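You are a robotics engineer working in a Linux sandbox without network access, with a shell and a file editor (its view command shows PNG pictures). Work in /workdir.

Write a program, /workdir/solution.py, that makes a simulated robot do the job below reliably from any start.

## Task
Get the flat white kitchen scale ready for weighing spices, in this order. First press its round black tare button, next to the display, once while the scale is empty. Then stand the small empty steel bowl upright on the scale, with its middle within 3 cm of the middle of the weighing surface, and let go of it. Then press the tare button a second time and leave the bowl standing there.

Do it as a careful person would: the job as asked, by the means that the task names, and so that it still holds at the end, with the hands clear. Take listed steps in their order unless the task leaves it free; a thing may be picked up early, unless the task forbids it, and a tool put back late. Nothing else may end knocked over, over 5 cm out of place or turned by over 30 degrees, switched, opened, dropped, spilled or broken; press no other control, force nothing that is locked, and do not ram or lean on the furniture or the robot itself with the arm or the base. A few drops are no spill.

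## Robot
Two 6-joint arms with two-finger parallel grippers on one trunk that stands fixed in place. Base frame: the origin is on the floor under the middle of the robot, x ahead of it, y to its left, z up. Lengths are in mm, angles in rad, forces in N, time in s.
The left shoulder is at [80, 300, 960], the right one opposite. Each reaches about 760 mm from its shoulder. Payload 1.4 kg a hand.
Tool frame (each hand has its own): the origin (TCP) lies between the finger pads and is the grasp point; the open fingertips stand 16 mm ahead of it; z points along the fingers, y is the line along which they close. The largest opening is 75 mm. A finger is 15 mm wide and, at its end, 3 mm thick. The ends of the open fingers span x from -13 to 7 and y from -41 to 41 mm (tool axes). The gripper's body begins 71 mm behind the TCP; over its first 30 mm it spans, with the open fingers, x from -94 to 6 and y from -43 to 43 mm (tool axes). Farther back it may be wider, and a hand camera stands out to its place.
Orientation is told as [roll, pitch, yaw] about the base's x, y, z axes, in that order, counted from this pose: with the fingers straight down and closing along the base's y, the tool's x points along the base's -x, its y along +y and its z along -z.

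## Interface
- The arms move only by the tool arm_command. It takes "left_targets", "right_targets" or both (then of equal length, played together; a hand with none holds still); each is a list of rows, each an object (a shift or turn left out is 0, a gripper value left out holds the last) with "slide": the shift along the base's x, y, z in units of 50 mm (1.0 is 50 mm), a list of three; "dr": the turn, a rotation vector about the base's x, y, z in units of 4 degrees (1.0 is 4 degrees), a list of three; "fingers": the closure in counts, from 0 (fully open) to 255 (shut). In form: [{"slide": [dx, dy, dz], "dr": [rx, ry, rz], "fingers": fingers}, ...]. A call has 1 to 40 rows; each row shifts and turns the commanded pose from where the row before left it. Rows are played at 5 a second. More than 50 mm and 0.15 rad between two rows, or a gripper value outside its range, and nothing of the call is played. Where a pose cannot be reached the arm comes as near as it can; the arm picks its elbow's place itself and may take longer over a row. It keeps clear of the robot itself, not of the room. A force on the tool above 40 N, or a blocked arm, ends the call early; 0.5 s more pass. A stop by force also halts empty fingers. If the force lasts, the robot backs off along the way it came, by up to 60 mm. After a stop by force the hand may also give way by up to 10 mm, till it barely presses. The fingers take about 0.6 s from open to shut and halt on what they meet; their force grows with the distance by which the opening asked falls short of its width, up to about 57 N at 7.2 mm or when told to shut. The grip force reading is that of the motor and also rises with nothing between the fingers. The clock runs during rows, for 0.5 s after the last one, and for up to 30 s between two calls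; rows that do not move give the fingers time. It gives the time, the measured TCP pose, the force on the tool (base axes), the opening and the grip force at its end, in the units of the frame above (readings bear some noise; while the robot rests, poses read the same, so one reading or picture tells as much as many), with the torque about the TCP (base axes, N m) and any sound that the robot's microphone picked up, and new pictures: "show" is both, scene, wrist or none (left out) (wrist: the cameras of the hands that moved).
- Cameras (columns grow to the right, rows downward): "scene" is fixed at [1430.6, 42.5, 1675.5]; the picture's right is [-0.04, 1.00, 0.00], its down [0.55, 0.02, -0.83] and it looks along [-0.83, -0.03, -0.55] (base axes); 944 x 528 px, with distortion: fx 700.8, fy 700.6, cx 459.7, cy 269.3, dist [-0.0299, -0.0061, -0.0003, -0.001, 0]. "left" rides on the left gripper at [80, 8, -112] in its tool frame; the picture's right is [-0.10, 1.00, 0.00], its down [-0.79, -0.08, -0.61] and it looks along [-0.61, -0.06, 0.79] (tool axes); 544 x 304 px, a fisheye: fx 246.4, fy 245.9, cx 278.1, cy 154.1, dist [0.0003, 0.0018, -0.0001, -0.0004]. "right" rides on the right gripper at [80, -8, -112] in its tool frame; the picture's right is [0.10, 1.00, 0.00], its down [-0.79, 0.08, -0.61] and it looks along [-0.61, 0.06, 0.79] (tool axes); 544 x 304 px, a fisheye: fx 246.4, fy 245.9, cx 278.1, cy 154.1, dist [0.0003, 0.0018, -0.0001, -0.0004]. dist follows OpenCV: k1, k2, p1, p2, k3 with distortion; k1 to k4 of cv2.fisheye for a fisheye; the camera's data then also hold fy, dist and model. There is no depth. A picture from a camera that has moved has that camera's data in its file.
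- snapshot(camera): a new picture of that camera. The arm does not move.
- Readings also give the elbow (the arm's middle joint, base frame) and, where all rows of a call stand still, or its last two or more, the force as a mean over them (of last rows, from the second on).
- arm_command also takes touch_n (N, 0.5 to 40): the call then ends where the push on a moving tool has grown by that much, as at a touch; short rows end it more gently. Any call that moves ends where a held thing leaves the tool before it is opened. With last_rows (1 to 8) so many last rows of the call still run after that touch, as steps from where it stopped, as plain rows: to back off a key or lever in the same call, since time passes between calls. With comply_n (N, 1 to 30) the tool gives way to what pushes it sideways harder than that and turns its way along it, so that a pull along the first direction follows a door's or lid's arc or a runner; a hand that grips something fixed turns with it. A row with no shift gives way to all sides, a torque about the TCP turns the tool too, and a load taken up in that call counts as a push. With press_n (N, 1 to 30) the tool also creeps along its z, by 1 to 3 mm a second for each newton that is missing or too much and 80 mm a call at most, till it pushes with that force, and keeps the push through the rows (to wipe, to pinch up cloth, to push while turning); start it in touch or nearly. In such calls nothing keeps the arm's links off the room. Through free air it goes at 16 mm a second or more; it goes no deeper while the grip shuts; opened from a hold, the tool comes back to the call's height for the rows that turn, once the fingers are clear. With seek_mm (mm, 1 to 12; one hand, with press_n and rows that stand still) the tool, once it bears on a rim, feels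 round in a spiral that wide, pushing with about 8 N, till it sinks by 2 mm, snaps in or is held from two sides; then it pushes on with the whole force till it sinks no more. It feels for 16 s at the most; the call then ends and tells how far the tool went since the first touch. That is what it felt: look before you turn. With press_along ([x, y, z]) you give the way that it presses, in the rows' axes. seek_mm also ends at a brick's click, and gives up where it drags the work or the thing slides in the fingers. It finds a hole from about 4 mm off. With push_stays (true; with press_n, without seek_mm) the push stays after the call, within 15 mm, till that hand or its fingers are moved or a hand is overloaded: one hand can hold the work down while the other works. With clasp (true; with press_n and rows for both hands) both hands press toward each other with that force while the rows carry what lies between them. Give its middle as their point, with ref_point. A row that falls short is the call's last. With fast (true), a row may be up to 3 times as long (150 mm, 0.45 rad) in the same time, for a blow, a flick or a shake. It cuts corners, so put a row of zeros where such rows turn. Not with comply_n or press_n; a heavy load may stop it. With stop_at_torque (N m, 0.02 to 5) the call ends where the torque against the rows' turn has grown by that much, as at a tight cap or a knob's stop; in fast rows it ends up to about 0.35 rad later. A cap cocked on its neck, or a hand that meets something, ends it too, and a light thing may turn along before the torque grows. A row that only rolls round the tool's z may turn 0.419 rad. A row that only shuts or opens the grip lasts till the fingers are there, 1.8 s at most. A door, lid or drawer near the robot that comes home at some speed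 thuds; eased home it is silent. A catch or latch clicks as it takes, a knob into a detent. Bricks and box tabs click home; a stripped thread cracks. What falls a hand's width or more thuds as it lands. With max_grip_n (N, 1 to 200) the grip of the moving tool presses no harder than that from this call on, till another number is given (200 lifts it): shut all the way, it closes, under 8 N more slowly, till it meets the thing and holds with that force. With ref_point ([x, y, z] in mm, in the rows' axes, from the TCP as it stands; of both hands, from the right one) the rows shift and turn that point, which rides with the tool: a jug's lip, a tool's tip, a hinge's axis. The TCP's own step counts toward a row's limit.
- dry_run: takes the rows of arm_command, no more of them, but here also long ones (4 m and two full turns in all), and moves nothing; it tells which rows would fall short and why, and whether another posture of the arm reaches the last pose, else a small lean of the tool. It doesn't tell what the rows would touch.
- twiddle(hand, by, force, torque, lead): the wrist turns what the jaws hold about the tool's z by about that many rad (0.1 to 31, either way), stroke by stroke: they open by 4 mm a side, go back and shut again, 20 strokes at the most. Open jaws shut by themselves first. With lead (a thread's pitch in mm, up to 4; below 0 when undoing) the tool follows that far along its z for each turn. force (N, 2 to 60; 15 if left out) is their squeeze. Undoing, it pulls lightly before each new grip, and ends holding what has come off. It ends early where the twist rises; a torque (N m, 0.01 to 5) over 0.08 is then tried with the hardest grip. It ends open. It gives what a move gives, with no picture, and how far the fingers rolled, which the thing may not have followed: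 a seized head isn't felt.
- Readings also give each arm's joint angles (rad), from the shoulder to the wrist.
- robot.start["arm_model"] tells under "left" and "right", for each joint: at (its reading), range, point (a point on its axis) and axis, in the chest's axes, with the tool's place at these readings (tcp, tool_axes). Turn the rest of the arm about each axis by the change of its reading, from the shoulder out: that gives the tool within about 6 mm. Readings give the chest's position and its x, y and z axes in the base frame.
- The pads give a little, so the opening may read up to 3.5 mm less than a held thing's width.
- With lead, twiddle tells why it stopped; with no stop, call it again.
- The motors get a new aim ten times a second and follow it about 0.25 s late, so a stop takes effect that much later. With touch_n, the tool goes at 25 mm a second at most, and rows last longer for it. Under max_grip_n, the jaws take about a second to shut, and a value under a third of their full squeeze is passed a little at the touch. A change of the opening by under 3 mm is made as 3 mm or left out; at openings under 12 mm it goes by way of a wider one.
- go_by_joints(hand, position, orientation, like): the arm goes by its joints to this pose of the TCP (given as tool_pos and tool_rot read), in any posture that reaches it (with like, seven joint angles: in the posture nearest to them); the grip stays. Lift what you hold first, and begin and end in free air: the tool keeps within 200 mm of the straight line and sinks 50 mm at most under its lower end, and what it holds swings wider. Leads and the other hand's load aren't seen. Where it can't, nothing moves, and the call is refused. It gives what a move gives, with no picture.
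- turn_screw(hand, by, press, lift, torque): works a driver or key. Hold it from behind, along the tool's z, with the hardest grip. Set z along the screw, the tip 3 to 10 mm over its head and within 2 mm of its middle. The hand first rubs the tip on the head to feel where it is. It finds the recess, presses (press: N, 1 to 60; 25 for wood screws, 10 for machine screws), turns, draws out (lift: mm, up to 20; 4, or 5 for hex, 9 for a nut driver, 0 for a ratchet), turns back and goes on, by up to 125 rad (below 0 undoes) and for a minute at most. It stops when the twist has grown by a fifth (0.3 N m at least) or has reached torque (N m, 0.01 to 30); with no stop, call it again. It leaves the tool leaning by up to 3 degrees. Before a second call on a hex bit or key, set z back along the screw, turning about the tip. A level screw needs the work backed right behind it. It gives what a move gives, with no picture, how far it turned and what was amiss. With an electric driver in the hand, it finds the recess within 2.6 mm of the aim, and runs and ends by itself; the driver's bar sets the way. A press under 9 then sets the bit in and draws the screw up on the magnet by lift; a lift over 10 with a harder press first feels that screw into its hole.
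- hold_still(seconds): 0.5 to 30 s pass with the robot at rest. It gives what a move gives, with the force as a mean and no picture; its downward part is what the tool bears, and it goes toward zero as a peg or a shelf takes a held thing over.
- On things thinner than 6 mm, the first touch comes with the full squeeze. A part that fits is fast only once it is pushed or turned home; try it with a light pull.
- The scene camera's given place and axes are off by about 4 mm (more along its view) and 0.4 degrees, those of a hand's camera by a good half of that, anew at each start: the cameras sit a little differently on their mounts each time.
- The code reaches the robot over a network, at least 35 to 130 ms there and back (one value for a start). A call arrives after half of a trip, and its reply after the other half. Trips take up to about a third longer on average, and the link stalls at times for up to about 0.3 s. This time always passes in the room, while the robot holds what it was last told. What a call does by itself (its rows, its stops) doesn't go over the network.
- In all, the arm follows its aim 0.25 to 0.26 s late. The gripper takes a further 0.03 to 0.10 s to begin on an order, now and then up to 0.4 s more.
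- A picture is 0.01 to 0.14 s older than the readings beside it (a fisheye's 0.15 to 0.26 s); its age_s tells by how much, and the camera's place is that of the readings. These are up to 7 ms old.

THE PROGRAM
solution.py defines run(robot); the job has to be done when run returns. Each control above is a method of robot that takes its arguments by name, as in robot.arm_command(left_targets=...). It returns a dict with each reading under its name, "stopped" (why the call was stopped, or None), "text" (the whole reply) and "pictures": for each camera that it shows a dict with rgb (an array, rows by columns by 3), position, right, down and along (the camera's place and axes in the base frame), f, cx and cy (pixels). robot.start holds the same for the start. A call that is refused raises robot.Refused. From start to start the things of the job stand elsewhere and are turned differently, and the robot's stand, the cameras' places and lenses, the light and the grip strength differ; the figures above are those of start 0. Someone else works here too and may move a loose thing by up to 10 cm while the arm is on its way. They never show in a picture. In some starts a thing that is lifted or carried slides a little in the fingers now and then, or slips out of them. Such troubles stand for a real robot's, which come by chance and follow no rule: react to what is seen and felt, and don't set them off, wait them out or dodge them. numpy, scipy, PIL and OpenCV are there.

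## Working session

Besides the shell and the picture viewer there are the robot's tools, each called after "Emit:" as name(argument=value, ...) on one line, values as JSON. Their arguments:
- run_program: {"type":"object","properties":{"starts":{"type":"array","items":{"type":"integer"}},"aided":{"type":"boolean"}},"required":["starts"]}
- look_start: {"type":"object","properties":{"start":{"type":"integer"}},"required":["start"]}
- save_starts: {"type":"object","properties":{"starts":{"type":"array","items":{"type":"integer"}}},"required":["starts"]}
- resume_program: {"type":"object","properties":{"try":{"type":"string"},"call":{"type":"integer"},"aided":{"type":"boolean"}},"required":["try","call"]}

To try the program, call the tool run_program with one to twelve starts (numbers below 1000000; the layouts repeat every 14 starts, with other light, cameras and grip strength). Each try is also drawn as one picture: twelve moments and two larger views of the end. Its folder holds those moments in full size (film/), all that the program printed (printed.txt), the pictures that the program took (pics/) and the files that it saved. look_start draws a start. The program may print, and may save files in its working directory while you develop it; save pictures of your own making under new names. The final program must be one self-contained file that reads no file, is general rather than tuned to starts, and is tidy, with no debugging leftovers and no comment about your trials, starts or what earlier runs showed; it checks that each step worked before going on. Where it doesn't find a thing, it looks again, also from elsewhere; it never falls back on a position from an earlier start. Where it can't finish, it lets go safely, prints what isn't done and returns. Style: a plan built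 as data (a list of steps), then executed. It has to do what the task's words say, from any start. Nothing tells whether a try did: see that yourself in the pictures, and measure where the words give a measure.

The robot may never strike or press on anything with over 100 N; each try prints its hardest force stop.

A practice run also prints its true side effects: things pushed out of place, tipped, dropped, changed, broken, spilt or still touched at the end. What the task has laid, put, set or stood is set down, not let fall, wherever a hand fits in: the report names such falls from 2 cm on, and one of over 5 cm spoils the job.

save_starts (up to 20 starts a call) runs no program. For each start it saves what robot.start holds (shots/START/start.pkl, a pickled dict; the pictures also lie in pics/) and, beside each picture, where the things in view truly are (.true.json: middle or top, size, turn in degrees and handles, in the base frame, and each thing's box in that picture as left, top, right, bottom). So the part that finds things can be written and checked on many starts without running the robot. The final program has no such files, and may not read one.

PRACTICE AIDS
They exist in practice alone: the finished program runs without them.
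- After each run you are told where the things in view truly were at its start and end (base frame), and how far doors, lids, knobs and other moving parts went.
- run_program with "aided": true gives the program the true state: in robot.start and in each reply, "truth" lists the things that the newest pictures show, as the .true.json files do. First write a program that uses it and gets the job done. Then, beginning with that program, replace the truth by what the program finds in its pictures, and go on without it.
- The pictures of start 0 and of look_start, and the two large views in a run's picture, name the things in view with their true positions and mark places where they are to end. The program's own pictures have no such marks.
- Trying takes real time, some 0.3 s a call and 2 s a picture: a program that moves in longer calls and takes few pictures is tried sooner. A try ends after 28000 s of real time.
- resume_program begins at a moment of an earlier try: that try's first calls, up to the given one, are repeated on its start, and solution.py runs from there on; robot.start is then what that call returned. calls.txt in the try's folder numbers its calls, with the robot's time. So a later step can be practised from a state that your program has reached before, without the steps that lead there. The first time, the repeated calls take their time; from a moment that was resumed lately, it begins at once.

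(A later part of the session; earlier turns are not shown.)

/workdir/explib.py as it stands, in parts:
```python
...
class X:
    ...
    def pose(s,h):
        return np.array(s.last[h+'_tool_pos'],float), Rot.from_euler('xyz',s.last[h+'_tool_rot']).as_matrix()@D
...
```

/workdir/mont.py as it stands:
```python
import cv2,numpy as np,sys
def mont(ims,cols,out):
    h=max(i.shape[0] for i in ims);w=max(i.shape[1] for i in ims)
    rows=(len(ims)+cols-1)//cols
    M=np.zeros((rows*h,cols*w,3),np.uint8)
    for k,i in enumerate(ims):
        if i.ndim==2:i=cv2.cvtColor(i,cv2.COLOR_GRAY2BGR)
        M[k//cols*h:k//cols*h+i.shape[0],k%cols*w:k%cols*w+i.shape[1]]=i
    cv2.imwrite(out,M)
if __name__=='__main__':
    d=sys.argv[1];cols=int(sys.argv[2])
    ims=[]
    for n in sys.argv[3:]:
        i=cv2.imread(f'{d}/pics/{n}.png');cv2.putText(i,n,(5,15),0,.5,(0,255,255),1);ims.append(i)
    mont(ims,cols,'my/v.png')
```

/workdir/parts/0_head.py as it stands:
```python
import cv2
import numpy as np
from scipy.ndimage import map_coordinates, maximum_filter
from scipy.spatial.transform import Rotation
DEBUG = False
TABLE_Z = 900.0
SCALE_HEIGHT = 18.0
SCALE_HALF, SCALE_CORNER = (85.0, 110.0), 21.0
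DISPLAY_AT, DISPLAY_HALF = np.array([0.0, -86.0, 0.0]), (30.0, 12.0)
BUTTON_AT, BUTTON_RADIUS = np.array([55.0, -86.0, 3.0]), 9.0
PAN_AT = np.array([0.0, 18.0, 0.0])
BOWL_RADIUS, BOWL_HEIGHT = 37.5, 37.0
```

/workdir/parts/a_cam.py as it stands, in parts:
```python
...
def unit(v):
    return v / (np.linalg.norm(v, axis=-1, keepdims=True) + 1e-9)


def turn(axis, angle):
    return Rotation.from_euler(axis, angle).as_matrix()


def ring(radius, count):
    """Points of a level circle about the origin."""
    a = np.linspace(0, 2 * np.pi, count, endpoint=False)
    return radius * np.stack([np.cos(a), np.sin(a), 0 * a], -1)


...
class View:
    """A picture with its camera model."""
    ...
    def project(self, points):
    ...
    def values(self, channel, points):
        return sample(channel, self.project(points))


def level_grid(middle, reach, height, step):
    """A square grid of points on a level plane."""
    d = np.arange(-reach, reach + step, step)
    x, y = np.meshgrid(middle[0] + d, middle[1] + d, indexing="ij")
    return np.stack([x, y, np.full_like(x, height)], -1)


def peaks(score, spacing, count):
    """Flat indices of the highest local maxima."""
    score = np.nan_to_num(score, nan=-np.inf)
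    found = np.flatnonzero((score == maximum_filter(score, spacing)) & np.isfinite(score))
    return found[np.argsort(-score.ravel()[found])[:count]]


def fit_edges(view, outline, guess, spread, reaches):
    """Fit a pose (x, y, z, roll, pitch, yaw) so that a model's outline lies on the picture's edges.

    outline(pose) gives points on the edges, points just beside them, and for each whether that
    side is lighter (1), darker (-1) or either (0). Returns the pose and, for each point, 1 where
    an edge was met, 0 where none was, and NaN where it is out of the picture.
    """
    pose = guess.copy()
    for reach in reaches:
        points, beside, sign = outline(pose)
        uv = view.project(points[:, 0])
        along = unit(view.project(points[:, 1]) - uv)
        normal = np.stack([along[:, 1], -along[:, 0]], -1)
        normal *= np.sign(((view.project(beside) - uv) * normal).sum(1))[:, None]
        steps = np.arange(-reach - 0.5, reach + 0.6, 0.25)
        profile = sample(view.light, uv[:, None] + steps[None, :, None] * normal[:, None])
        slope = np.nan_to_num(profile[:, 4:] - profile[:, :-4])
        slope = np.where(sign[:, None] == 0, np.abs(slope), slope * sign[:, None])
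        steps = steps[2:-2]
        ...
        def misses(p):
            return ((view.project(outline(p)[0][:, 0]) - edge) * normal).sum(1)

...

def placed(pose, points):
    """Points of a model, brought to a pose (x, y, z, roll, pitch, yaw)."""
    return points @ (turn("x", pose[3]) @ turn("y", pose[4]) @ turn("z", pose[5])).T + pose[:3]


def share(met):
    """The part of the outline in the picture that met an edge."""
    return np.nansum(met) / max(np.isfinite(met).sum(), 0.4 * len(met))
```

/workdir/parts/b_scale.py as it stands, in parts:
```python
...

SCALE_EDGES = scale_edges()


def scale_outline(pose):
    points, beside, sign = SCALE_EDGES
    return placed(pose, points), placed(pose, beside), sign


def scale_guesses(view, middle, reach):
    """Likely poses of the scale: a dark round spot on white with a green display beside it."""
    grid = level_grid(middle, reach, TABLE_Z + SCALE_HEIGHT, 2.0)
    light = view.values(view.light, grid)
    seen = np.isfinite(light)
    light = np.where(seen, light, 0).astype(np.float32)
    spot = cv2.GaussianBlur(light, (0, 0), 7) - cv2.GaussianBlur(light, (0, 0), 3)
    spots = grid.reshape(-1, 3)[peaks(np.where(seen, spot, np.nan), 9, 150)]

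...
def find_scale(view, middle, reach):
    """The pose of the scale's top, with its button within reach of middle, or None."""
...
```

View /workdir/my/v.png

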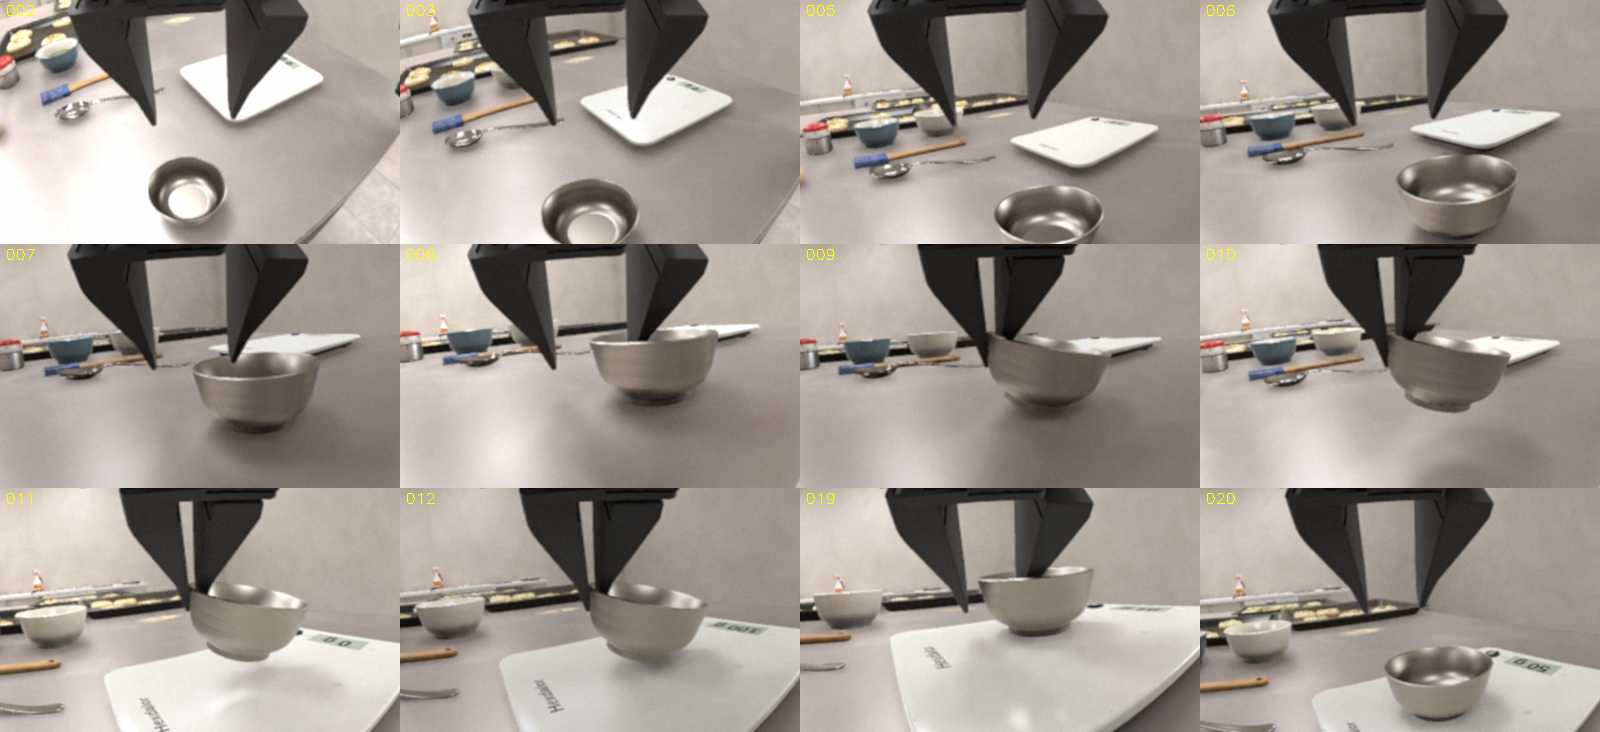

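```bash
cd /workdir; cat > t2.py <<'E'
import pickle,json,time,glob,sys
exec(''.join(open('parts/'+f).read() for f in('0_head.py','a_cam.py','b_scale.py')))
np.set_printoptions(suppress=True,linewidth=160)
log=pickle.load(open('runs/004_start0/log.pkl','rb'))
for tag,r in log[2:]:
    v=View(r['pictures']['left'])
    best=None
    for dz in(-20,-10,0,10):
        p,m=fit_edges(v,scale_outline,np.array([600,-90,918.+dz,0,0,0]),np.array([15, 15, 12, 0.08, 0.08, 0.1]),(14,10,7,4,3,2))
        if best is None or np.nansum(m)>best[0]: best=(np.nansum(m),p)
    p=best[1]; Rm=placed(np.r_[0,0,0,p[3:]],np.eye(3)).T
    tcp=np.array(r['left_tool_pos']); true=Rm.T@(tcp-p[:3])+[600,-90,918]
    print(tag,r['left_joint angles'],r['pictures']['left']['age_s'],best[0],tcp,(true-tcp).round(1),np.degrees(p[3:]).round(1))
E
python3 t2.py
```

```text
look [0.442, 0.574, 0.0, 0.777, 1.524, 1.573, 0.021] 0.213 115.0 [ 430.5  124.  1050.5] [ 3.4 -5.4  5.4] [ 0.2  1.7 -0.2]
look2 [0.438, 0.326, 0.0, 1.304, 0.998, 1.573, 0.003] 0.234 150.0 [ 451.5  116.8 1024.4] [ 1.1 -6.9  6. ] [-0.3  1.   0.1]
bh [0.323, 0.049, 0.0, 1.822, 0.454, 1.504, -0.068] 0.231 164.0 [ 464.6  155.9 1012. ] [  0.8 -10.9   7.6] [-0.6  0.9  0. ]
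bh2 [0.312, 0.08, 0.0, 1.946, 0.281, 1.482, -0.08] 0.215 147.0 [471.3 155.1 975.8] [-2.7 -9.4 17.3] [-0.8  1.5 -0.6]
bh3 [0.316, 0.126, 0.0, 2.023, 0.176, 1.485, -0.08] 0.213 109.0 [471.2 154.2 942.5] [  0.3   0.9 -29.5] [ 6.1  3.1 -0. ]
bh4 [0.314, 0.148, 0.0, 2.068, 0.113, 1.491, -0.079] 0.232 120.0 [470.1 156.2 924.5] [  1.3  -0.4 -14.2] [4.  3.5 0.1]
shut [0.312, 0.143, 0.0, 2.058, 0.084, 1.47, -0.07] 0.239 113.0 [477.8 150.4 935.4] [  1.1  -1.1 -18.7] [4.4 3.  0.2]
lift [0.316, 0.101, 0.0, 1.937, 0.323, 1.491, -0.075] 0.232 103.0 [465.8 156.9 964.5] [ 55.6  34.7 -13.8] [3.6 1.5 9. ]
carry [0.574, 1.126, 0.0, 0.325, 0.881, 1.707, 0.115] 0.21 106.0 [604.5 -31.5 965.9] [ 1.8 -2.4 19.9] [1.6 3.6 0.4]
dn [0.574, 1.086, 0.0, 0.431, 0.796, 1.707, 0.117] 0.229 97.0 [608.6 -34.2 962.7] [-2.4 -1.5 10. ] [0.5 2.2 0.1]
dn [0.574, 1.045, 0.0, 0.522, 0.728, 1.707, 0.117] 0.237 94.0 [609.8 -34.9 961.7] [-4.1 -0.8  4.1] [-0.1  1.3 -0.1]
dn [0.572, 1.03, 0.0, 0.565, 0.681, 1.707, 0.117] 0.211 101.0 [613.1 -35.8 961.3] [-3.9 -1.7  3.4] [0.3 1.7 0.1]
dn [0.574, 1.009, 0.0, 0.616, 0.637, 1.707, 0.119] 0.226 102.0 [613.5 -37.4 960.9] [-3.9 -0.8  4.1] [0.3 1.6 0.1]
dn [0.574, 1.002, 0.0, 0.642, 0.602, 1.707, 0.119] 0.234 92.0 [615.8 -39.  960.4] [-3.7 -0.9  4.3] [0.3 1.7 0.1]
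dn [0.574, 0.986, 0.0, 0.688, 0.553, 1.707, 0.12] 0.219 101.0 [617.7 -40.3 959.5] [-4.  -1.1  5.1] [0.3 1.8 0. ]
dn [0.574, 0.977, 0.0, 0.716, 0.517, 1.707, 0.122] 0.238 101.0 [619.9 -41.5 959.3] [-4.4 -0.7  4.6] [0.4 1.7 0.1]
open [0.574, 0.979, 0.0, 0.749, 0.531, 1.709, 0.12] 0.232 118.0 [613.1 -37.1 941.9] [-1.  -1.3  7.1] [0.8 2.4 0. ]
up [0.574, 1.052, 0.0, 0.34, 0.89, 1.709, 0.12] 0.225 108.0 [ 600.6  -29.1 1003. ] [-0.5  0.3  7.4] [1.  1.7 1.3]
```

```bash
cd /workdir; cat > parts/c_bowl.py <<'E'
# ---------------------------------------------------------------- finding the bowl

def bowl_outline(view, guess):
    """The outline function of the rim and the wall's silhouette, for poses (of the rim's middle) near guess."""
    eye = (view.position - guess[:3]) @ frame(guess)
    toward = np.arctan2(eye[1], eye[0])
    out = ring(1, 40) @ turn("z", toward).T
    points, normals = [BOWL_RIM * out], [out]
    tangents = [np.cross([0, 0, 1], out)]
    z = np.linspace(BOWL_WALL[0, 1], BOWL_WALL[-1, 1], 26)
    wall = PchipInterpolator(BOWL_WALL[:, 1], BOWL_WALL[:, 0])
    r, flare, z = wall(z), wall(z, 1), z - BOWL_HEIGHT
    cosine = (r + flare * (eye[2] - z)) / np.hypot(eye[0], eye[1])
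    shown = np.abs(cosine) < 1
    for side in (1, -1):
        a = toward + side * np.arccos(cosine[shown])
        points.append(np.stack([r[shown] * np.cos(a), r[shown] * np.sin(a), z[shown]], -1))
        normals.append(unit(np.stack([np.cos(a), np.sin(a), -flare[shown]], -1)))
        tangents.append(unit(np.cross(normals[-1], eye - points[-1])))
    points, normals, tangents = np.vstack(points), np.vstack(normals), np.vstack(tangents)
    pairs, beside = np.stack([points, points + 0.5 * tangents], 1), points + 0.5 * normals
    return lambda pose: (placed(pose, pairs), placed(pose, beside), np.zeros(len(points)))


E
python3 - <<'E'
s=open('parts/a_cam.py').read()
s=s.replace('''def placed(pose, points):
    """Points of a model, brought to a pose (x, y, z, roll, pitch, yaw)."""
    return points @ (turn("x", pose[3]) @ turn("y", pose[4]) @ turn("z", pose[5])).T + pose[:3]
''','''def frame(pose):
    """The axes of a pose (x, y, z, roll, pitch, yaw)."""
    return Rotation.from_euler("XYZ", pose[3:]).as_matrix()


def placed(pose, points):
    """Points of a model, brought to a pose."""
    return points @ frame(pose).T + pose[:3]
''')
open('parts/a_cam.py','w').write(s)
s=open('parts/0_head.py').read()
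s=s.replace('from scipy.ndimage','from scipy.interpolate import PchipInterpolator\nfrom scipy.ndimage')
s+='BOWL_RIM = 37.0\nBOWL_WALL = np.array([[20, 4], [26, 8], [30.5, 14], [34, 24], [37, 35]], float)\n'
open('parts/0_head.py','w').write(s)
E
cat > dev.py <<'E'
import pickle,json,time,glob,sys
from mont import mont
exec(''.join(open('parts/'+f).read() for f in('0_head.py','a_cam.py','b_scale.py','c_bowl.py')))
np.set_printoptions(suppress=True,linewidth=160)
def overlay(pic,pts,met=None,half=70,k=3,flip=True):
    v=View(pic);uv=v.project(pts);c=np.nanmean(uv,0).round()
    M=np.array([[k,0,(half-c[0])*k],[0,k,(half*.7-c[1])*k]],float)
    im=cv2.warpAffine(np.ascontiguousarray(pic['rgb'][...,::-1]),M,(2*half*k,int(1.4*half*k)),flags=cv2.INTER_CUBIC)
    for i,p in enumerate(uv@M[:,:2].T+M[:,2]):
        cv2.circle(im,tuple(np.round(p).astype(int)),1,(0,255,0) if met is None or met[i]==1 else (0,0,255),-1)
    return im[::-1,::-1].copy() if flip and v.on_hand else im
E
cat > t3.py <<'E'
exec(open('dev.py').read())
log=pickle.load(open('runs/004_start0/log.pkl','rb'))
ims=[]
for tag,r in log[2:8]:
    v=View(r['pictures']['left'])
    g=np.array([449,130,928,0,0.02,0.])
    if tag=='bh2': g[2]=921
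    o=bowl_outline(v,g)
    p,m=fit_edges(v,o,g,np.array([15,15,12,.05,.05,1e-4]),(14,10,7,4,3,2))
    print(tag,p[:3].round(1),np.degrees(p[3:]).round(1),share(m))
    ims.append(overlay(r['pictures']['left'],o(p)[0][:,0],m,half=80))
mont(ims,3,'my/v.png')
E
python3 t3.py
```

```text
look [452.  122.6 923.8] [1.3 1.8 0. ] 0.7916666666666666
look2 [457.9 122.6 925.2] [0.7 1.4 0. ] 0.7450980392156863
bh [459.2 121.1 928.5] [-0.8  1.  -0. ] 0.6461538461538462
bh2 [453.7 123.6 926.5] [-0.7  1.2  0. ] 0.6785714285714286
bh3 [453.7 123.7 929.1] [ 1.2  2.5 -0. ] 0.7777777777777778
bh4 [452.4 126.6 928.8] [ 0.3 -0.2  0. ] 0.6086956521739131
```

View /workdir/my/v.png

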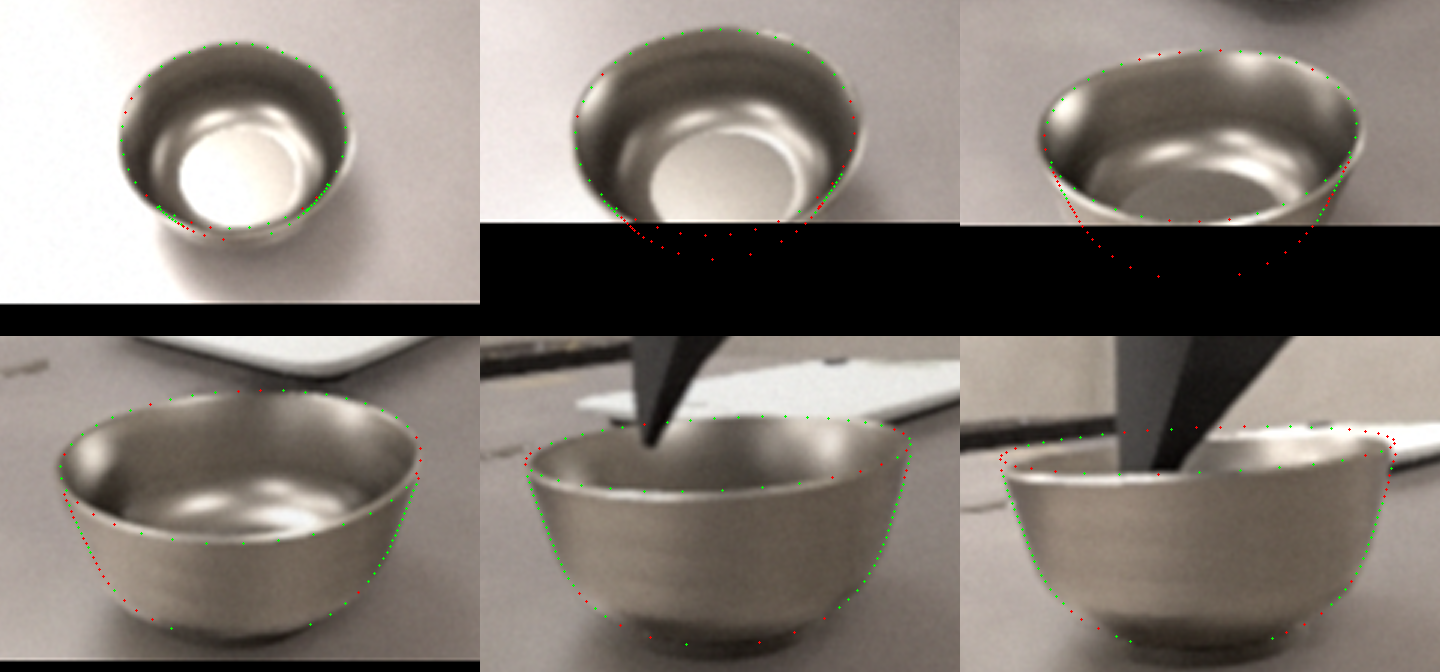

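Emit:
save_starts(starts=[20,21,22,23,24,25,26,27,28,29,30,31,32,33,34,35,36,37,38,39])

```text
shots/20: start.pkl, pics/000_scene.true.json, pics/000_right.true.json, pics/000_left.true.json
shots/21: start.pkl, pics/000_scene.true.json, pics/000_right.true.json, pics/000_left.true.json
shots/22: start.pkl, pics/000_scene.true.json, pics/000_right.true.json, pics/000_left.true.json
shots/23: start.pkl, pics/000_scene.true.json, pics/000_right.true.json, pics/000_left.true.json
shots/24: start.pkl, pics/000_scene.true.json, pics/000_right.true.json, pics/000_left.true.json
shots/25: start.pkl, pics/000_scene.true.json, pics/000_right.true.json, pics/000_left.true.json
shots/26: start.pkl, pics/000_scene.true.json, pics/000_right.true.json, pics/000_left.true.json
shots/27: start.pkl, pics/000_scene.true.json, pics/000_right.true.json, pics/000_left.true.json
shots/28: start.pkl, pics/000_scene.true.json, pics/000_right.true.json, pics/000_left.true.json
shots/29: start.pkl, pics/000_scene.true.json, pics/000_right.true.json, pics/000_left.true.json
shots/30: start.pkl, pics/000_scene.true.json, pics/000_right.true.json, pics/000_left.true.json
shots/31: start.pkl, pics/000_scene.true.json, pics/000_right.true.json, pics/000_left.true.json
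shots/32: start.pkl, pics/000_scene.true.json, pics/000_right.true.json, pics/000_left.true.json
shots/33: start.pkl, pics/000_scene.true.json, pics/000_right.true.json, pics/000_left.true.json
shots/34: start.pkl, pics/000_scene.true.json, pics/000_right.true.json, pics/000_left.true.json
shots/35: start.pkl, pics/000_scene.true.json, pics/000_right.true.json, pics/000_left.true.json
shots/36: start.pkl, pics/000_scene.true.json, pics/000_right.true.json, pics/000_left.true.json
shots/37: start.pkl, pics/000_scene.true.json, pics/000_right.true.json, pics/000_left.true.json
shots/38: start.pkl, pics/000_scene.true.json, pics/000_right.true.json, pics/000_left.true.json
shots/39: start.pkl, pics/000_scene.true.json, pics/000_right.true.json, pics/000_left.true.json
```

Emit:
save_starts(starts=[40,41,42,43,44,45,46,47,48,49,50,51,52,53,54,55,56,57,58,59])

```text
shots/40: start.pkl, pics/000_scene.true.json, pics/000_right.true.json, pics/000_left.true.json
shots/41: start.pkl, pics/000_scene.true.json, pics/000_right.true.json, pics/000_left.true.json
shots/42: start.pkl, pics/000_scene.true.json, pics/000_right.true.json, pics/000_left.true.json
shots/43: start.pkl, pics/000_scene.true.json, pics/000_right.true.json, pics/000_left.true.json
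shots/44: start.pkl, pics/000_scene.true.json, pics/000_right.true.json, pics/000_left.true.json
shots/45: start.pkl, pics/000_scene.true.json, pics/000_right.true.json, pics/000_left.true.json
shots/46: start.pkl, pics/000_scene.true.json, pics/000_right.true.json, pics/000_left.true.json
shots/47: start.pkl, pics/000_scene.true.json, pics/000_right.true.json, pics/000_left.true.json
shots/48: start.pkl, pics/000_scene.true.json, pics/000_right.true.json, pics/000_left.true.json
shots/49: start.pkl, pics/000_scene.true.json, pics/000_right.true.json, pics/000_left.true.json
shots/50: start.pkl, pics/000_scene.true.json, pics/000_right.true.json, pics/000_left.true.json
shots/51: start.pkl, pics/000_scene.true.json, pics/000_right.true.json, pics/000_left.true.json
shots/52: start.pkl, pics/000_scene.true.json, pics/000_right.true.json, pics/000_left.true.json
shots/53: start.pkl, pics/000_scene.true.json, pics/000_right.true.json, pics/000_left.true.json
shots/54: start.pkl, pics/000_scene.true.json, pics/000_right.true.json, pics/000_left.true.json
shots/55: start.pkl, pics/000_scene.true.json, pics/000_right.true.json, pics/000_left.true.json
shots/56: start.pkl, pics/000_scene.true.json, pics/000_right.true.json, pics/000_left.true.json
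shots/57: start.pkl, pics/000_scene.true.json, pics/000_right.true.json, pics/000_left.true.json
shots/58: start.pkl, pics/000_scene.true.json, pics/000_right.true.json, pics/000_left.true.json
shots/59: start.pkl, pics/000_scene.true.json, pics/000_right.true.json, pics/000_left.true.json
```

Emit:
save_starts(starts=[60,61,62,63,64,65,66,67,68,69,70,71,72,73,74,75,76,77,78,79])

```text
shots/60: start.pkl, pics/000_scene.true.json, pics/000_right.true.json, pics/000_left.true.json
shots/61: start.pkl, pics/000_scene.true.json, pics/000_right.true.json, pics/000_left.true.json
shots/62: start.pkl, pics/000_scene.true.json, pics/000_right.true.json, pics/000_left.true.json
shots/63: start.pkl, pics/000_scene.true.json, pics/000_right.true.json, pics/000_left.true.json
shots/64: start.pkl, pics/000_scene.true.json, pics/000_right.true.json, pics/000_left.true.json
shots/65: start.pkl, pics/000_scene.true.json, pics/000_right.true.json, pics/000_left.true.json
shots/66: start.pkl, pics/000_scene.true.json, pics/000_right.true.json, pics/000_left.true.json
shots/67: start.pkl, pics/000_scene.true.json, pics/000_right.true.json, pics/000_left.true.json
shots/68: start.pkl, pics/000_scene.true.json, pics/000_right.true.json, pics/000_left.true.json
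shots/69: start.pkl, pics/000_scene.true.json, pics/000_right.true.json, pics/000_left.true.json
shots/70: start.pkl, pics/000_scene.true.json, pics/000_right.true.json, pics/000_left.true.json
shots/71: start.pkl, pics/000_scene.true.json, pics/000_right.true.json, pics/000_left.true.json
shots/72: start.pkl, pics/000_scene.true.json, pics/000_right.true.json, pics/000_left.true.json
shots/73: start.pkl, pics/000_scene.true.json, pics/000_right.true.json, pics/000_left.true.json
shots/74: start.pkl, pics/000_scene.true.json, pics/000_right.true.json, pics/000_left.true.json
shots/75: start.pkl, pics/000_scene.true.json, pics/000_right.true.json, pics/000_left.true.json
shots/76: start.pkl, pics/000_scene.true.json, pics/000_right.true.json, pics/000_left.true.json
shots/77: start.pkl, pics/000_scene.true.json, pics/000_right.true.json, pics/000_left.true.json
shots/78: start.pkl, pics/000_scene.true.json, pics/000_right.true.json, pics/000_left.true.json
shots/79: start.pkl, pics/000_scene.true.json, pics/000_right.true.json, pics/000_left.true.json
```

```bash
cd /workdir; cat > parts/c_bowl.py <<'E'
# ---------------------------------------------------------------- finding the bowl

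def bowl_edges(view, guess):
    """The edges of the rim and of the wall's silhouette, as seen with the rim's middle near guess."""
    eye = (view.position - guess[:3]) @ frame(guess)
    toward = np.arctan2(eye[1], eye[0])
    out = ring(1, 48) @ turn("z", toward).T
    points, normals, tangents = [BOWL_MOUTH * out], [out], [np.cross([0, 0, 1], out)]
    z = np.linspace(BOWL_WALL[0, 1], BOWL_WALL[-1, 1], 20)
    wall = PchipInterpolator(BOWL_WALL[:, 1], BOWL_WALL[:, 0])
    r, flare, z = wall(z), wall(z, 1), z - BOWL_HEIGHT
    cosine = (r + flare * (eye[2] - z)) / np.hypot(eye[0], eye[1])
    shown = np.abs(cosine) < 1
    for side in (1, -1):
        a = toward + side * np.arccos(cosine[shown])
        points.append(np.stack([r[shown] * np.cos(a), r[shown] * np.sin(a), z[shown]], -1))
        normals.append(unit(np.stack([np.cos(a), np.sin(a), -flare[shown]], -1)))
        tangents.append(unit(np.cross(normals[-1], eye - points[-1])))
    points, normals, tangents = np.vstack(points), np.vstack(normals), np.vstack(tangents)
    sign = (np.arange(len(points)) < len(out)).astype(float)
    return np.stack([points, points + 0.5 * tangents], 1), points + 0.5 * normals, sign


def bowl_guesses(view, middle, reach, rim_z):
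    """Likely places of the rim's middle: rings of its size that are darker inside than out."""
    step = 2.0
    d = np.arange(-22, 23) * step
    x, y = np.meshgrid(d, d, indexing="ij")
    band = np.exp(-0.5 * ((np.hypot(x, y) - BOWL_MOUTH) / 2.0) ** 2)
    band /= band.sum() * BOWL_MOUTH
    found = []
    for dz in (-21, -14, -7, 0, 7) if view.on_hand else (0,):
        grid = level_grid(middle, reach + d[-1], rim_z + dz, step)
        slopes = np.nan_to_num(np.gradient(view.values(view.light, grid)))
        slopes /= np.hypot(np.hypot(*slopes), 0.04)
        score = sum(cv2.filter2D(s, -1, band * k, borderType=cv2.BORDER_CONSTANT) for s, k in zip(slopes, (x, y)))
        found += [(score.ravel()[i], grid.reshape(-1, 3)[i]) for i in peaks(score, 11, 12)]
    found.sort(key=lambda f: -f[0])
    return [np.r_[at, 0, 0, 0] for score, at in found[:12] if score > 0.1]


def steel_look(view, pose):
    """How much a round thing looks like an empty steel bowl: grey as the worktop, with a dark wall, shiny within."""
    inside = placed(pose, np.vstack([ring(r, n) for r, n in ((5, 6), (12, 12), (19, 18), (26, 24), (31, 30))]))
    around = placed(pose, ring(52, 36))
    if np.isfinite(view.values(view.light, inside)).mean() < 0.5:
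        return 0
    tint = [np.nanmedian(view.values(c, inside)) - np.nanmedian(view.values(c, around)) for c in (view.green, view.warm)]
    dark, bright = np.nanpercentile(view.values(view.light, inside), [20, 97])
    depth = np.nanmedian(view.values(view.light, around)) - dark
    if DEBUG: print('      look', np.round([*tint, depth, bright - dark], 2), end=' ')
    return float(np.prod(np.clip([(0.09 - abs(tint[0] - 0.01)) / 0.04, (0.24 - abs(tint[1] - 0.07)) / 0.08,
                                  depth / 0.3, (bright - dark - 0.2) / 0.3], 0, 1)))


def find_bowl(view, middle, reach, rim_z):
    """The pose of the rim's middle of the upright bowl within reach of middle, or None."""
    spread = np.array([15, 15, 10, 0.04, 0.04, 1e-4] if view.on_hand else [15, 15, 1, 0.007, 0.007, 1e-4])
    best, best_merit = None, 0.4
    for guess in bowl_guesses(view, middle, reach, rim_z):
        edges = bowl_edges(view, guess)
        pose, met = fit_edges(view, edges, guess, spread, (6, 4, 3, 2) if view.on_hand else (3, 2, 2))
        rim = edges[2] > 0
        merit = (0.8 * share(met[rim]) + 0.2 * share(met[~rim])) * steel_look(view, pose)
        if DEBUG: print('   bowl', pose[:3].round(1), round(share(met[rim]),2), round(share(met[~rim]),2), round(merit,2)); CANDS.append((merit,pose))
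        if merit > best_merit:
            best, best_merit = pose, merit
    return best


E
python3 - <<'E'
s=open('parts/a_cam.py').read()
s=s.replace('def fit_edges(view, outline, guess','def fit_edges(view, edges, guess')
s=s.replace('''so that a model's outline lies on the picture's edges.

    outline(pose) gives points on the edges, points just beside them, and for each whether that
    side is lighter (1), darker (-1) or either (0). Returns''','''so that a model's edges lie on the picture's.

    edges holds pairs of points along the edges, points just beside them, and for each whether that
    side is lighter (1) or may be either (0). Returns''')
s=s.replace('''        points, beside, sign = outline(pose)
''','''        points, beside, sign = placed(pose, edges[0]), placed(pose, edges[1]), edges[2]
''')
s=s.replace("view.project(outline(p)[0][:, 0])","view.project(placed(p, edges[0][:, 0]))")
s=s.replace("max(np.isfinite(met).sum(), 0.4 * len(met))","max(np.isfinite(met).sum(), 0.4 * len(met), 1)")
open('parts/a_cam.py','w').write(s)
s=open('parts/b_scale.py').read()
a=s.index('def scale_outline');b=s.index('def scale_guesses')
s=s[:a]+s[b:]
s=s.replace('scale_outline','SCALE_EDGES')
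open('parts/b_scale.py','w').write(s)
s=open('parts/0_head.py').read()
s=s.replace('BOWL_RIM = 37.0','BOWL_MOUTH = 36.0\nCANDS = []').replace('[[20, 4], [26, 8], [30.5, 14], [34, 24], [37, 35]]','[[20, 4], [26.5, 8], [31, 14], [34.3, 24], [37, 35]]')
open('parts/0_head.py','w').write(s)
E
cat > t4.py <<'E'
exec(open('dev.py').read())
import io,contextlib
DEBUG=True
for s in range(80):
    st=pickle.load(open(f'shots/{s}/start.pkl','rb')); t={th['name']:th for th in json.load(open(f'shots/{s}/pics/000_scene.true.json'))['things']}
    v=View(st['pictures']['scene']);CANDS.clear();t0=time.time()
    f=io.StringIO()
    with contextlib.redirect_stdout(f):
        p=find_bowl(v,[600,50],450,937)
        q=find_scale(v,[600,0],500)
    w=np.array(t['small steel bowl']['centre']) if 'small steel bowl' in t else np.zeros(3)
    L=[l for l in f.getvalue().split('\n') if 'bowl' in l]
    good=[(m,i) for i,(m,c) in enumerate(CANDS) if np.hypot(*(c[:2]-w[:2]))<20]; bad=[(m,i) for i,(m,c) in enumerate(CANDS) if np.hypot(*(c[:2]-w[:2]))>=20]
    g=max(good) if good else (0,0); b=max(bad) if bad else (0,0)
    eb=None if q is None else np.hypot(*(placed(q,BUTTON_AT)[:2]-t['kitchen scale tare button']['centre'][:2]))
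    if g[0]<.75 or b[0]>.3 or eb is None or eb>15 or g[1]>1:
        print(s,'scale err',eb and round(eb),'bowl',None if p is None else (p[:2]-w[:2]).round(),'rank',g[1],round(time.time()-t0,1))
        if g[0]<.75: print(' G',L[g[1]])
        if b[0]>.3: print(' B',L[b[1]])
E
python3 t4.py
```

```text
0 scale err 6 bowl [-16.  -1.] rank 4 0.6
 B       look [0.01 0.04 0.4  0.44]    bowl [487.3 118.8 937. ] 0.48 0.59 0.41
1 scale err 4 bowl [-4. -2.] rank 3 0.6
 B       look [0.04 0.21 0.88 0.74]    bowl [895.9 178.5 937. ] 0.5 0.56 0.51
2 scale err 4 bowl [ 5. -5.] rank 0 0.6
 B       look [ 0.   -0.05  0.94  1.24]    bowl [ 334.  -251.7  937. ] 0.6 0.66 0.61
3 scale err 7 bowl [9. 9.] rank 0 0.6
 B       look [0.   0.03 0.76 0.92]    bowl [1017.4  155.6  937. ] 0.56 0.5 0.55
4 scale err 11 bowl [399. 164.] rank 0 0.6
 G       look [0.01 0.08 0.99 1.06]    bowl [557.  270.4 937. ] 0.54 0.46 0.53
 B       look [0.01 0.03 0.75 0.71]    bowl [966.1 424.9 937. ] 0.48 0.74 0.53
5 scale err 9 bowl [-11.   1.] rank 3 0.5
 G       look [0.02 0.09 0.87 0.94]    bowl [495.6 151.9 937.1] 0.69 0.69 0.69
 B       look [0.   0.04 0.95 0.71]    bowl [987.7  62.4 937. ] 0.54 0.34 0.5
6 scale err 4 bowl [-5.  2.] rank 6 0.6
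 G       look [0.02 0.06 0.91 0.95]    bowl [525.2 321.5 936.9] 0.75 0.68 0.74
 B       look [0.   0.02 0.78 0.74]    bowl [1005.8  452.4  937. ] 0.69 0.36 0.62
7 scale err 3 bowl [-2. -1.] rank 0 0.6
 B       look [-0.   -0.04  0.97  1.07]    bowl [ 374.1 -385.   937. ] 0.48 0.37 0.46
8 scale err 3 bowl [3. 6.] rank 6 0.6
 G       look [0.01 0.1  1.03 1.03]    bowl [416.6  87.  937. ] 0.71 0.76 0.72
 B       look [0.01 0.12 0.72 0.56]    bowl [848.2  82.9 937. ] 0.52 0.58 0.53
9 scale err 1 bowl [ 1. -0.] rank 0 0.5
 B       look [-0.    0.    0.39  1.  ]    bowl [ 332.3 -313.9  937. ] 0.58 0.47 0.56
10 scale err 5 bowl [4. 2.] rank 0 0.6
 B       look [0.03 0.15 0.72 0.66]    bowl [899.3  91.4 937. ] 0.58 0.56 0.58
11 scale err 5 bowl [7. 9.] rank 7 0.6
 G       look [0.02 0.08 0.8  1.05]    bowl [400.  204.2 936.9] 0.73 0.72 0.73
 B       look [0.01 0.06 0.51 0.7 ]    bowl [916.2 140.8 937. ] 0.62 0.5 0.6
12 scale err 12 bowl [361. -60.] rank 5 0.6
 G       look [0.02 0.03 0.87 0.85]    bowl [517.8 260.7 937. ] 0.56 0.29 0.51
 B       look [0.02 0.1  0.69 0.71]    bowl [885.2 194.6 937. ] 0.65 0.71 0.66
13 scale err 7 bowl [-4. -5.] rank 2 0.5
 G       look [0.02 0.07 0.8  0.97]    bowl [475.1 283.5 937. ] 0.75 0.65 0.73
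 B       look [0.03 0.21 0.71 0.76]    bowl [870.6 138.5 937. ] 0.54 0.88 0.61
14 scale err 3 bowl [552. -70.] rank 0 0.5
 G       look [-0.41  0.89  0.38  0.55]    bowl [882.7 391.5 936.9] 0.5 0.39 0.0
 B       look [-0.    0.03  1.19  0.73]    bowl [1001.6   52.4  937. ] 0.44 0.46 0.44
15 scale err 8 bowl [-1. 12.] rank 9 0.4
 G       look [0.02 0.06 0.46 0.87]    bowl [469.  329.8 937. ] 0.69 0.58 0.67
 B       look [-0.   -0.01  0.47  1.31]    bowl [ 312.6 -376.1  937. ] 0.52 0.18 0.45
16 scale err 2 bowl [385. -15.] rank 0 0.4
 G       look [0.09 0.43 0.81 0.53]    bowl [886.1 118.6 937. ] 0.54 0.53 0.0
 B       look [0.01 0.2  0.73 0.77]    bowl [879.9 143.9 937. ] 0.54 0.73 0.58
17 scale err 2 bowl [594. 255.] rank 0 0.3
 G       look [-0.37  0.75  0.42  0.35]    bowl [892.8 484.4 937. ] 0.6 0.55 0.0
 B       look [0.   0.   0.38 0.66]    bowl [1006.   463.3  937. ] 0.69 0.62 0.68
18 scale err 1 bowl [ 7. 12.] rank 0 0.4
 B       look [0.01 0.1  0.73 0.63]    bowl [905.4  83.2 937. ] 0.6 0.72 0.63
19 scale err 2 bowl None rank 11 0.6
 G       look [0.02 0.07 0.33 0.69]    bowl [512.9 143.2 937. ] 0.38 0.44 0.39
 B       look [ 0.   -0.    0.35  1.2 ]    bowl [ 358.6 -315.4  937. ] 0.31 0.33 0.32
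20 scale err 4 bowl [-2.  4.] rank 0 0.6
 B       look [ 0.01 -0.04  0.63  0.5 ]    bowl [814.6 215.4 937. ] 0.71 0.36 0.64
21 scale err 6 bowl [ 363. -160.] rank 0 0.6
 G       look [0.   0.04 0.5  0.38]    bowl [557.7 170.1 937. ] 0.54 0.14 0.28
 B       look [0.02 0.15 0.79 0.7 ]    bowl [896.5  92.9 937. ] 0.58 0.44 0.55
22 scale err 8 bowl [3. 4.] rank 2 0.6
 B       look [-0.    0.04  0.68  0.6 ]    bowl [ 972.5 -249.4  937. ] 0.6 0.21 0.52
23 scale err 17 bowl [-3. 15.] rank 2 0.6
 B       look [0.01 0.06 0.55 0.76]    bowl [824.1 177.2 937. ] 0.48 0.62 0.51
24 scale err 8 bowl [375.   5.] rank 2 0.6
 G       look [0.02 0.08 0.98 1.  ]    bowl [423.3  22.4 937. ] 0.44 0.61 0.47
 B       look [0.01 0.05 0.47 0.52]    bowl [811.8  38.6 937. ] 0.62 0.56 0.61
25 scale err 9 bowl [-5. 19.] rank 11 0.6
 G       look [0.01 0.06 0.47 0.76]    bowl [388.5 213.9 937.1] 0.77 0.58 0.73
 B       look [0.   0.01 0.84 0.73]    bowl [1001.8  471.4  937. ] 0.62 0.68 0.64
26 scale err 2 bowl [-2. -1.] rank 2 0.6
 B       look [-0.   -0.05  1.08  1.21]    bowl [346.3 366.1 937. ] 0.46 0.39 0.44
27 scale err 14 bowl [-5. 17.] rank 8 0.6
 G       look [0.01 0.08 0.98 0.98]    bowl [473.7 306.3 937. ] 0.69 0.84 0.72
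 B       look [-0.    0.03  0.67  0.69]    bowl [968.  278.1 937. ] 0.5 0.62 0.52
28 scale err 9 bowl [11.  6.] rank 0 0.6
 B       look [0.   0.02 0.81 1.06]    bowl [1036.2   57.   937. ] 0.52 0.29 0.48
29 scale err 4 bowl [ 6. -1.] rank 3 0.6
 G       look [0.02 0.08 0.92 1.06]    bowl [475.9 317.1 937.1] 0.69 0.46 0.64
 B       look [ 0.06 -0.09  0.49  0.54]    bowl [858.5 339.7 937. ] 0.52 0.5 0.51
30 scale err 0 bowl [ 3. -2.] rank 2 0.6
 G       look [0.02 0.07 0.87 1.  ]    bowl [497.8 157.4 937. ] 0.71 0.66 0.7
 B       look [0.03 0.2  0.7  0.72]    bowl [875.5 142.3 937. ] 0.56 0.59 0.57
31 scale err 4 bowl [-2. -3.] rank 0 0.5
 B       look [0.01 0.09 0.73 0.63]    bowl [888.6 170.3 937. ] 0.65 0.53 0.62
32 scale err 1 bowl [-0.  1.] rank 2 0.5
 B       look [0.02 0.16 0.69 0.52]    bowl [885.3  90.8 937. ] 0.62 0.62 0.62
33 scale err 10 bowl [-147. -479.] rank 0 0.5
 G       look [-0.   -0.02  0.39  0.41]    bowl [313.5 328.  937. ] 0.46 0.39 0.31
 B       look [-0.   -0.02  0.36  0.54]    bowl [ 359.9 -328.4  937. ] 0.4 0.44 0.4
34 scale err 3 bowl [ 1. -2.] rank 1 0.5
 B       look [0.02 0.14 0.79 0.66]    bowl [883.1 132.9 937. ] 0.58 0.62 0.59
35 scale err 5 bowl [ 9. 12.] rank 0 0.4
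 B       look [0.02 0.11 0.63 0.53]    bowl [896.1  98.9 937. ] 0.62 0.61 0.62
36 scale err 9 bowl [-4.  2.] rank 5 0.3
 B       look [0.01 0.08 0.75 0.65]    bowl [818.3  84.2 937. ] 0.6 0.59 0.6
37 scale err 12 bowl [-9.  4.] rank 0 0.3
 G       look [0.02 0.08 0.81 0.93]    bowl [537.9 215.5 937. ] 0.67 0.43 0.62
 B       look [-0.   -0.05  1.19  1.33]    bowl [ 338.2 -359.9  937. ] 0.38 0.47 0.39
38 scale err 5 bowl [6. 3.] rank 7 0.4
 G       look [0.02 0.08 0.92 1.03]    bowl [442.6  36.9 937. ] 0.73 0.5 0.68
 B       look [0.01 0.11 0.63 0.58]    bowl [892.7  96.3 937. ] 0.62 0.5 0.6
39 scale err 10 bowl [3. 9.] rank 4 0.3
 B       look [-0.01  0.    0.91  0.98]    bowl [1002.8  128.   937. ] 0.6 0.56 0.59
40 scale err 2 bowl [-0. -5.] rank 1 0.4
 B       look [0.   0.02 0.78 1.12]    bowl [1016.   153.4  937. ] 0.56 0.41 0.53
41 scale err 13 bowl [-8.  9.] rank 1 0.3
 B       look [0.04 0.24 0.83 0.64]    bowl [887. 136. 937.] 0.5 0.53 0.44
42 scale err 5 bowl [ 0. -2.] rank 1 0.3
 B       look [0.   0.02 0.87 0.78]    bowl [992.7  54.9 937. ] 0.42 0.26 0.39
43 scale err 1 bowl [4. 6.] rank 0 0.4
 B       look [0.01 0.09 0.75 0.64]    bowl [901.5 183.1 937. ] 0.67 0.5 0.63
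44 scale err 7 bowl [7. 2.] rank 1 0.3
 G       look [0.02 0.06 0.9  1.12]    bowl [501.8 161.4 937. ] 0.73 0.37 0.66
 B       look [0.04 0.25 0.69 0.68]    bowl [890.5 122.5 937. ] 0.71 0.62 0.55
45 scale err 7 bowl [ -66. -558.] rank 0 0.3
 G       look [0.02 0.04 0.62 0.96]    bowl [417.3 209.3 937. ] 0.46 0.54 0.47
 B       look [-0.   -0.03  0.36  0.57]    bowl [ 346.  -350.3  937. ] 0.58 0.35 0.54
46 scale err 8 bowl [4. 6.] rank 2 0.3
 B       look [0.01 0.14 0.75 0.75]    bowl [906.4  92.  937. ] 0.58 0.71 0.61
47 scale err 19 bowl [ 2. 23.] rank 0 0.3
 G       look [ 0.01 -0.03  0.65  0.45]    bowl [829.  203.2 937. ] 0.52 0.29 0.4
 B       look [0.01 0.07 1.08 1.07]    bowl [509.2 174.5 937. ] 0.69 0.75 0.7
48 scale err 13 bowl [  5. -11.] rank 2 0.3
 G       look [0.02 0.07 0.93 0.95]    bowl [535.5 307.7 937. ] 0.75 0.71 0.74
 B       look [0.01 0.14 0.69 0.75]    bowl [911.7 127.7 937. ] 0.62 0.62 0.62
49 scale err 2 bowl None rank 0 0.3
 G       look [-0.   -0.02  0.4   0.38]    bowl [303.7 337.1 937. ] 0.56 0.45 0.33
 B       look [ 0.01 -0.05  0.43  0.64]    bowl [ 695.5 -157.8  937. ] 0.35 0.44 0.37
50 scale err 5 bowl None rank 5 0.4
 G       look [0.02 0.07 0.49 0.72]    bowl [428.4  81.8 937. ] 0.38 0.35 0.37
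 B       look [ 0.   -0.07  1.01  1.07]    bowl [166.  484.4 937. ] 0.35 0.39 0.36
51 scale err 4 bowl [-3. -3.] rank 1 0.4
 B       look [-0.   -0.07  1.17  1.25]    bowl [ 353.1 -359.   937. ] 0.42 0.39 0.41
52 scale err 8 bowl [-3.  7.] rank 4 0.3
 G       look [0.02 0.09 0.91 0.99]    bowl [434.2  40.9 937. ] 0.75 0.59 0.72
 B       look [-0.02  0.02  1.13  0.93]    bowl [953.8 190.5 937. ] 0.48 0.58 0.5
53 scale err 8 bowl [ -4. -10.] rank 0 0.4
 B       look [-0.    0.    0.91  1.04]    bowl [984.3  94.3 937. ] 0.58 0.58 0.58
54 scale err 7 bowl [ -9. -10.] rank 0 0.4
 G       look [0.02 0.07 0.69 0.8 ]    bowl [515.3 245.5 936.9] 0.77 0.61 0.74
 B       look [-0.   -0.01  0.74  0.6 ]    bowl [798.3 223.9 937. ] 0.62 0.33 0.57
55 scale err 3 bowl [ 2. -3.] rank 2 0.5
 G       look [0.02 0.05 0.34 0.83]    bowl [481.1 285.8 936.8] 0.79 0.43 0.72
 B       look [ 0.   -0.06  0.61  0.52]    bowl [ 372.8 -266.3  937. ] 0.46 0.47 0.46
56 scale err 13 bowl [ -8. -14.] rank 8 0.5
 G       look [0.02 0.09 1.06 1.08]    bowl [441.6 108.4 937. ] 0.75 0.59 0.72
 B       look [-0.01  0.02  0.96  1.1 ]    bowl [973.8  49.8 937. ] 0.54 0.35 0.5
57 scale err 5 bowl [3. 2.] rank 8 0.5
 G       look [0.02 0.08 0.69 0.87]    bowl [472.8 319.8 937.1] 0.69 0.76 0.7
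 B       look [0.   0.01 0.94 0.63]    bowl [1009.6  160.8  937. ] 0.46 0.56 0.48
58 scale err 5 bowl [ 6. -4.] rank 5 0.3
 B       look [0.02 0.04 0.31 0.61]    bowl [513.2  99.  937. ] 0.46 0.28 0.42
59 scale err 3 bowl [-3.  2.] rank 4 0.5
 B       look [0.03 0.2  0.71 0.76]    bowl [871.  195.1 937. ] 0.52 0.67 0.55
60 scale err 7 bowl [-3.  5.] rank 2 0.3
 B       look [-0.01  0.02  0.91  0.86]    bowl [986.2  67.2 937. ] 0.62 0.53 0.61
61 scale err 4 bowl [-0.  2.] rank 6 0.3
 G       look [0.02 0.08 0.56 0.86]    bowl [506.8 153.4 937. ] 0.77 0.66 0.75
 B       look [0.01 0.16 0.6  0.78]    bowl [878.7 101.1 937. ] 0.38 0.79 0.46
62 scale err 3 bowl [ 3. -6.] rank 7 0.4
 B       look [0.02 0.12 0.8  0.76]    bowl [902.  131.8 937. ] 0.58 0.56 0.58
63 scale err 4 bowl [-2. -3.] rank 0 0.3
 B       look [0.01 0.01 0.47 0.57]    bowl [851.2 308.  937. ] 0.75 0.36 0.67
64 scale err 3 bowl [2. 1.] rank 3 0.3
 G       look [0.02 0.05 0.6  0.8 ]    bowl [415.9  82.5 937. ] 0.71 0.68 0.7
 B       look [0.01 0.05 0.49 0.44]    bowl [469.   80.8 937. ] 0.46 0.62 0.39
65 scale err 5 bowl [343. -74.] rank 0 0.4
 G       look [0.   0.03 0.42 0.41]    bowl [584.2 119.9 937. ] 0.44 0.11 0.26
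 B       look [0.01 0.11 0.79 0.73]    bowl [890.4 137.  937. ] 0.6 0.47 0.58
66 scale err 20 bowl [ 3. 18.] rank 1 0.4
 G       look [0.02 0.07 0.7  0.91]    bowl [440.3  51.9 936.9] 0.79 0.5 0.73
 B       look [0.02 0.15 0.76 0.65]    bowl [886.9  93.7 937. ] 0.65 0.5 0.62
67 scale err 11 bowl [631. 269.] rank 0 0.3
 G       look [-0.36  0.74  0.39  0.31]    bowl [903.2 465.3 937. ] 0.6 0.42 0.0
 B       look [0.01 0.01 0.39 0.83]    bowl [1024.   464.2  937. ] 0.65 0.68 0.65
68 scale err 12 bowl [ 0. 10.] rank 0 0.3
 B       look [-0.   -0.03  0.63  0.83]    bowl [ 351.5 -246.   937. ] 0.5 0.75 0.55
69 scale err 3 bowl [-4.  2.] rank 7 0.4
 B       look [0.02 0.17 0.95 0.76]    bowl [884.4 149.6 937. ] 0.56 0.7 0.59
70 scale err 9 bowl [9. 3.] rank 0 0.4
 B       look [-0.    0.01  0.86  0.87]    bowl [1007.6   50.7  937. ] 0.58 0.58 0.58
71 scale err 15 bowl [-17.  30.] rank 0 0.4
 G       look [0.   0.04 0.57 0.45]    bowl [486.8 256.3 937. ] 0.58 0.17 0.41
 B       look [0.02 0.06 0.59 0.73]    bowl [452.6 348.  937.1] 0.71 0.92 0.75
72 scale err 14 bowl [ 6. 13.] rank 1 0.5
 B       look [-0.01 -0.01  1.24  0.99]    bowl [972.5 248.1 937. ] 0.65 0.5 0.62
73 scale err 19 bowl [-13.  13.] rank 8 0.4
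 G       look [0.01 0.05 0.89 1.02]    bowl [398.5 221.3 937. ] 0.62 0.62 0.62
 B       look [-0.    0.01  0.87  0.95]    bowl [954.5 315.9 937. ] 0.58 0.56 0.58
74 scale err 5 bowl [2. 6.] rank 1 0.4
 B       look [0.01 0.05 0.63 0.61]    bowl [901.1  85.8 937. ] 0.62 0.58 0.62
75 scale err 13 bowl [10. 12.] rank 3 0.5
 B       look [-0.03 -0.02  0.98  0.58]    bowl [984.5 172.5 937. ] 0.62 0.69 0.64
76 scale err 5 bowl [ -7. -11.] rank 1 0.5
 G       look [0.02 0.08 0.75 0.8 ]    bowl [523.3 308.  936.9] 0.73 0.61 0.71
 B       look [-0.02 -0.    1.14  1.03]    bowl [944.8 218.6 937. ] 0.67 0.53 0.64
77 scale err 12 bowl [  8. -10.] rank 1 0.5
 B       look [ 0.   -0.05  0.79  0.66]    bowl [ 357.5 -257.   937. ] 0.46 0.47 0.46
78 scale err 5 bowl [-6.  3.] rank 4 0.3
 B       look [0.01 0.12 0.69 0.57]    bowl [830.3  89.5 937. ] 0.6 0.53 0.59
79 scale err 4 bowl [2. 1.] rank 11 0.3
 B       look [-0.   -0.04  0.43  0.6 ]    bowl [343.1 344.4 937. ] 0.52 0.63 0.54
```

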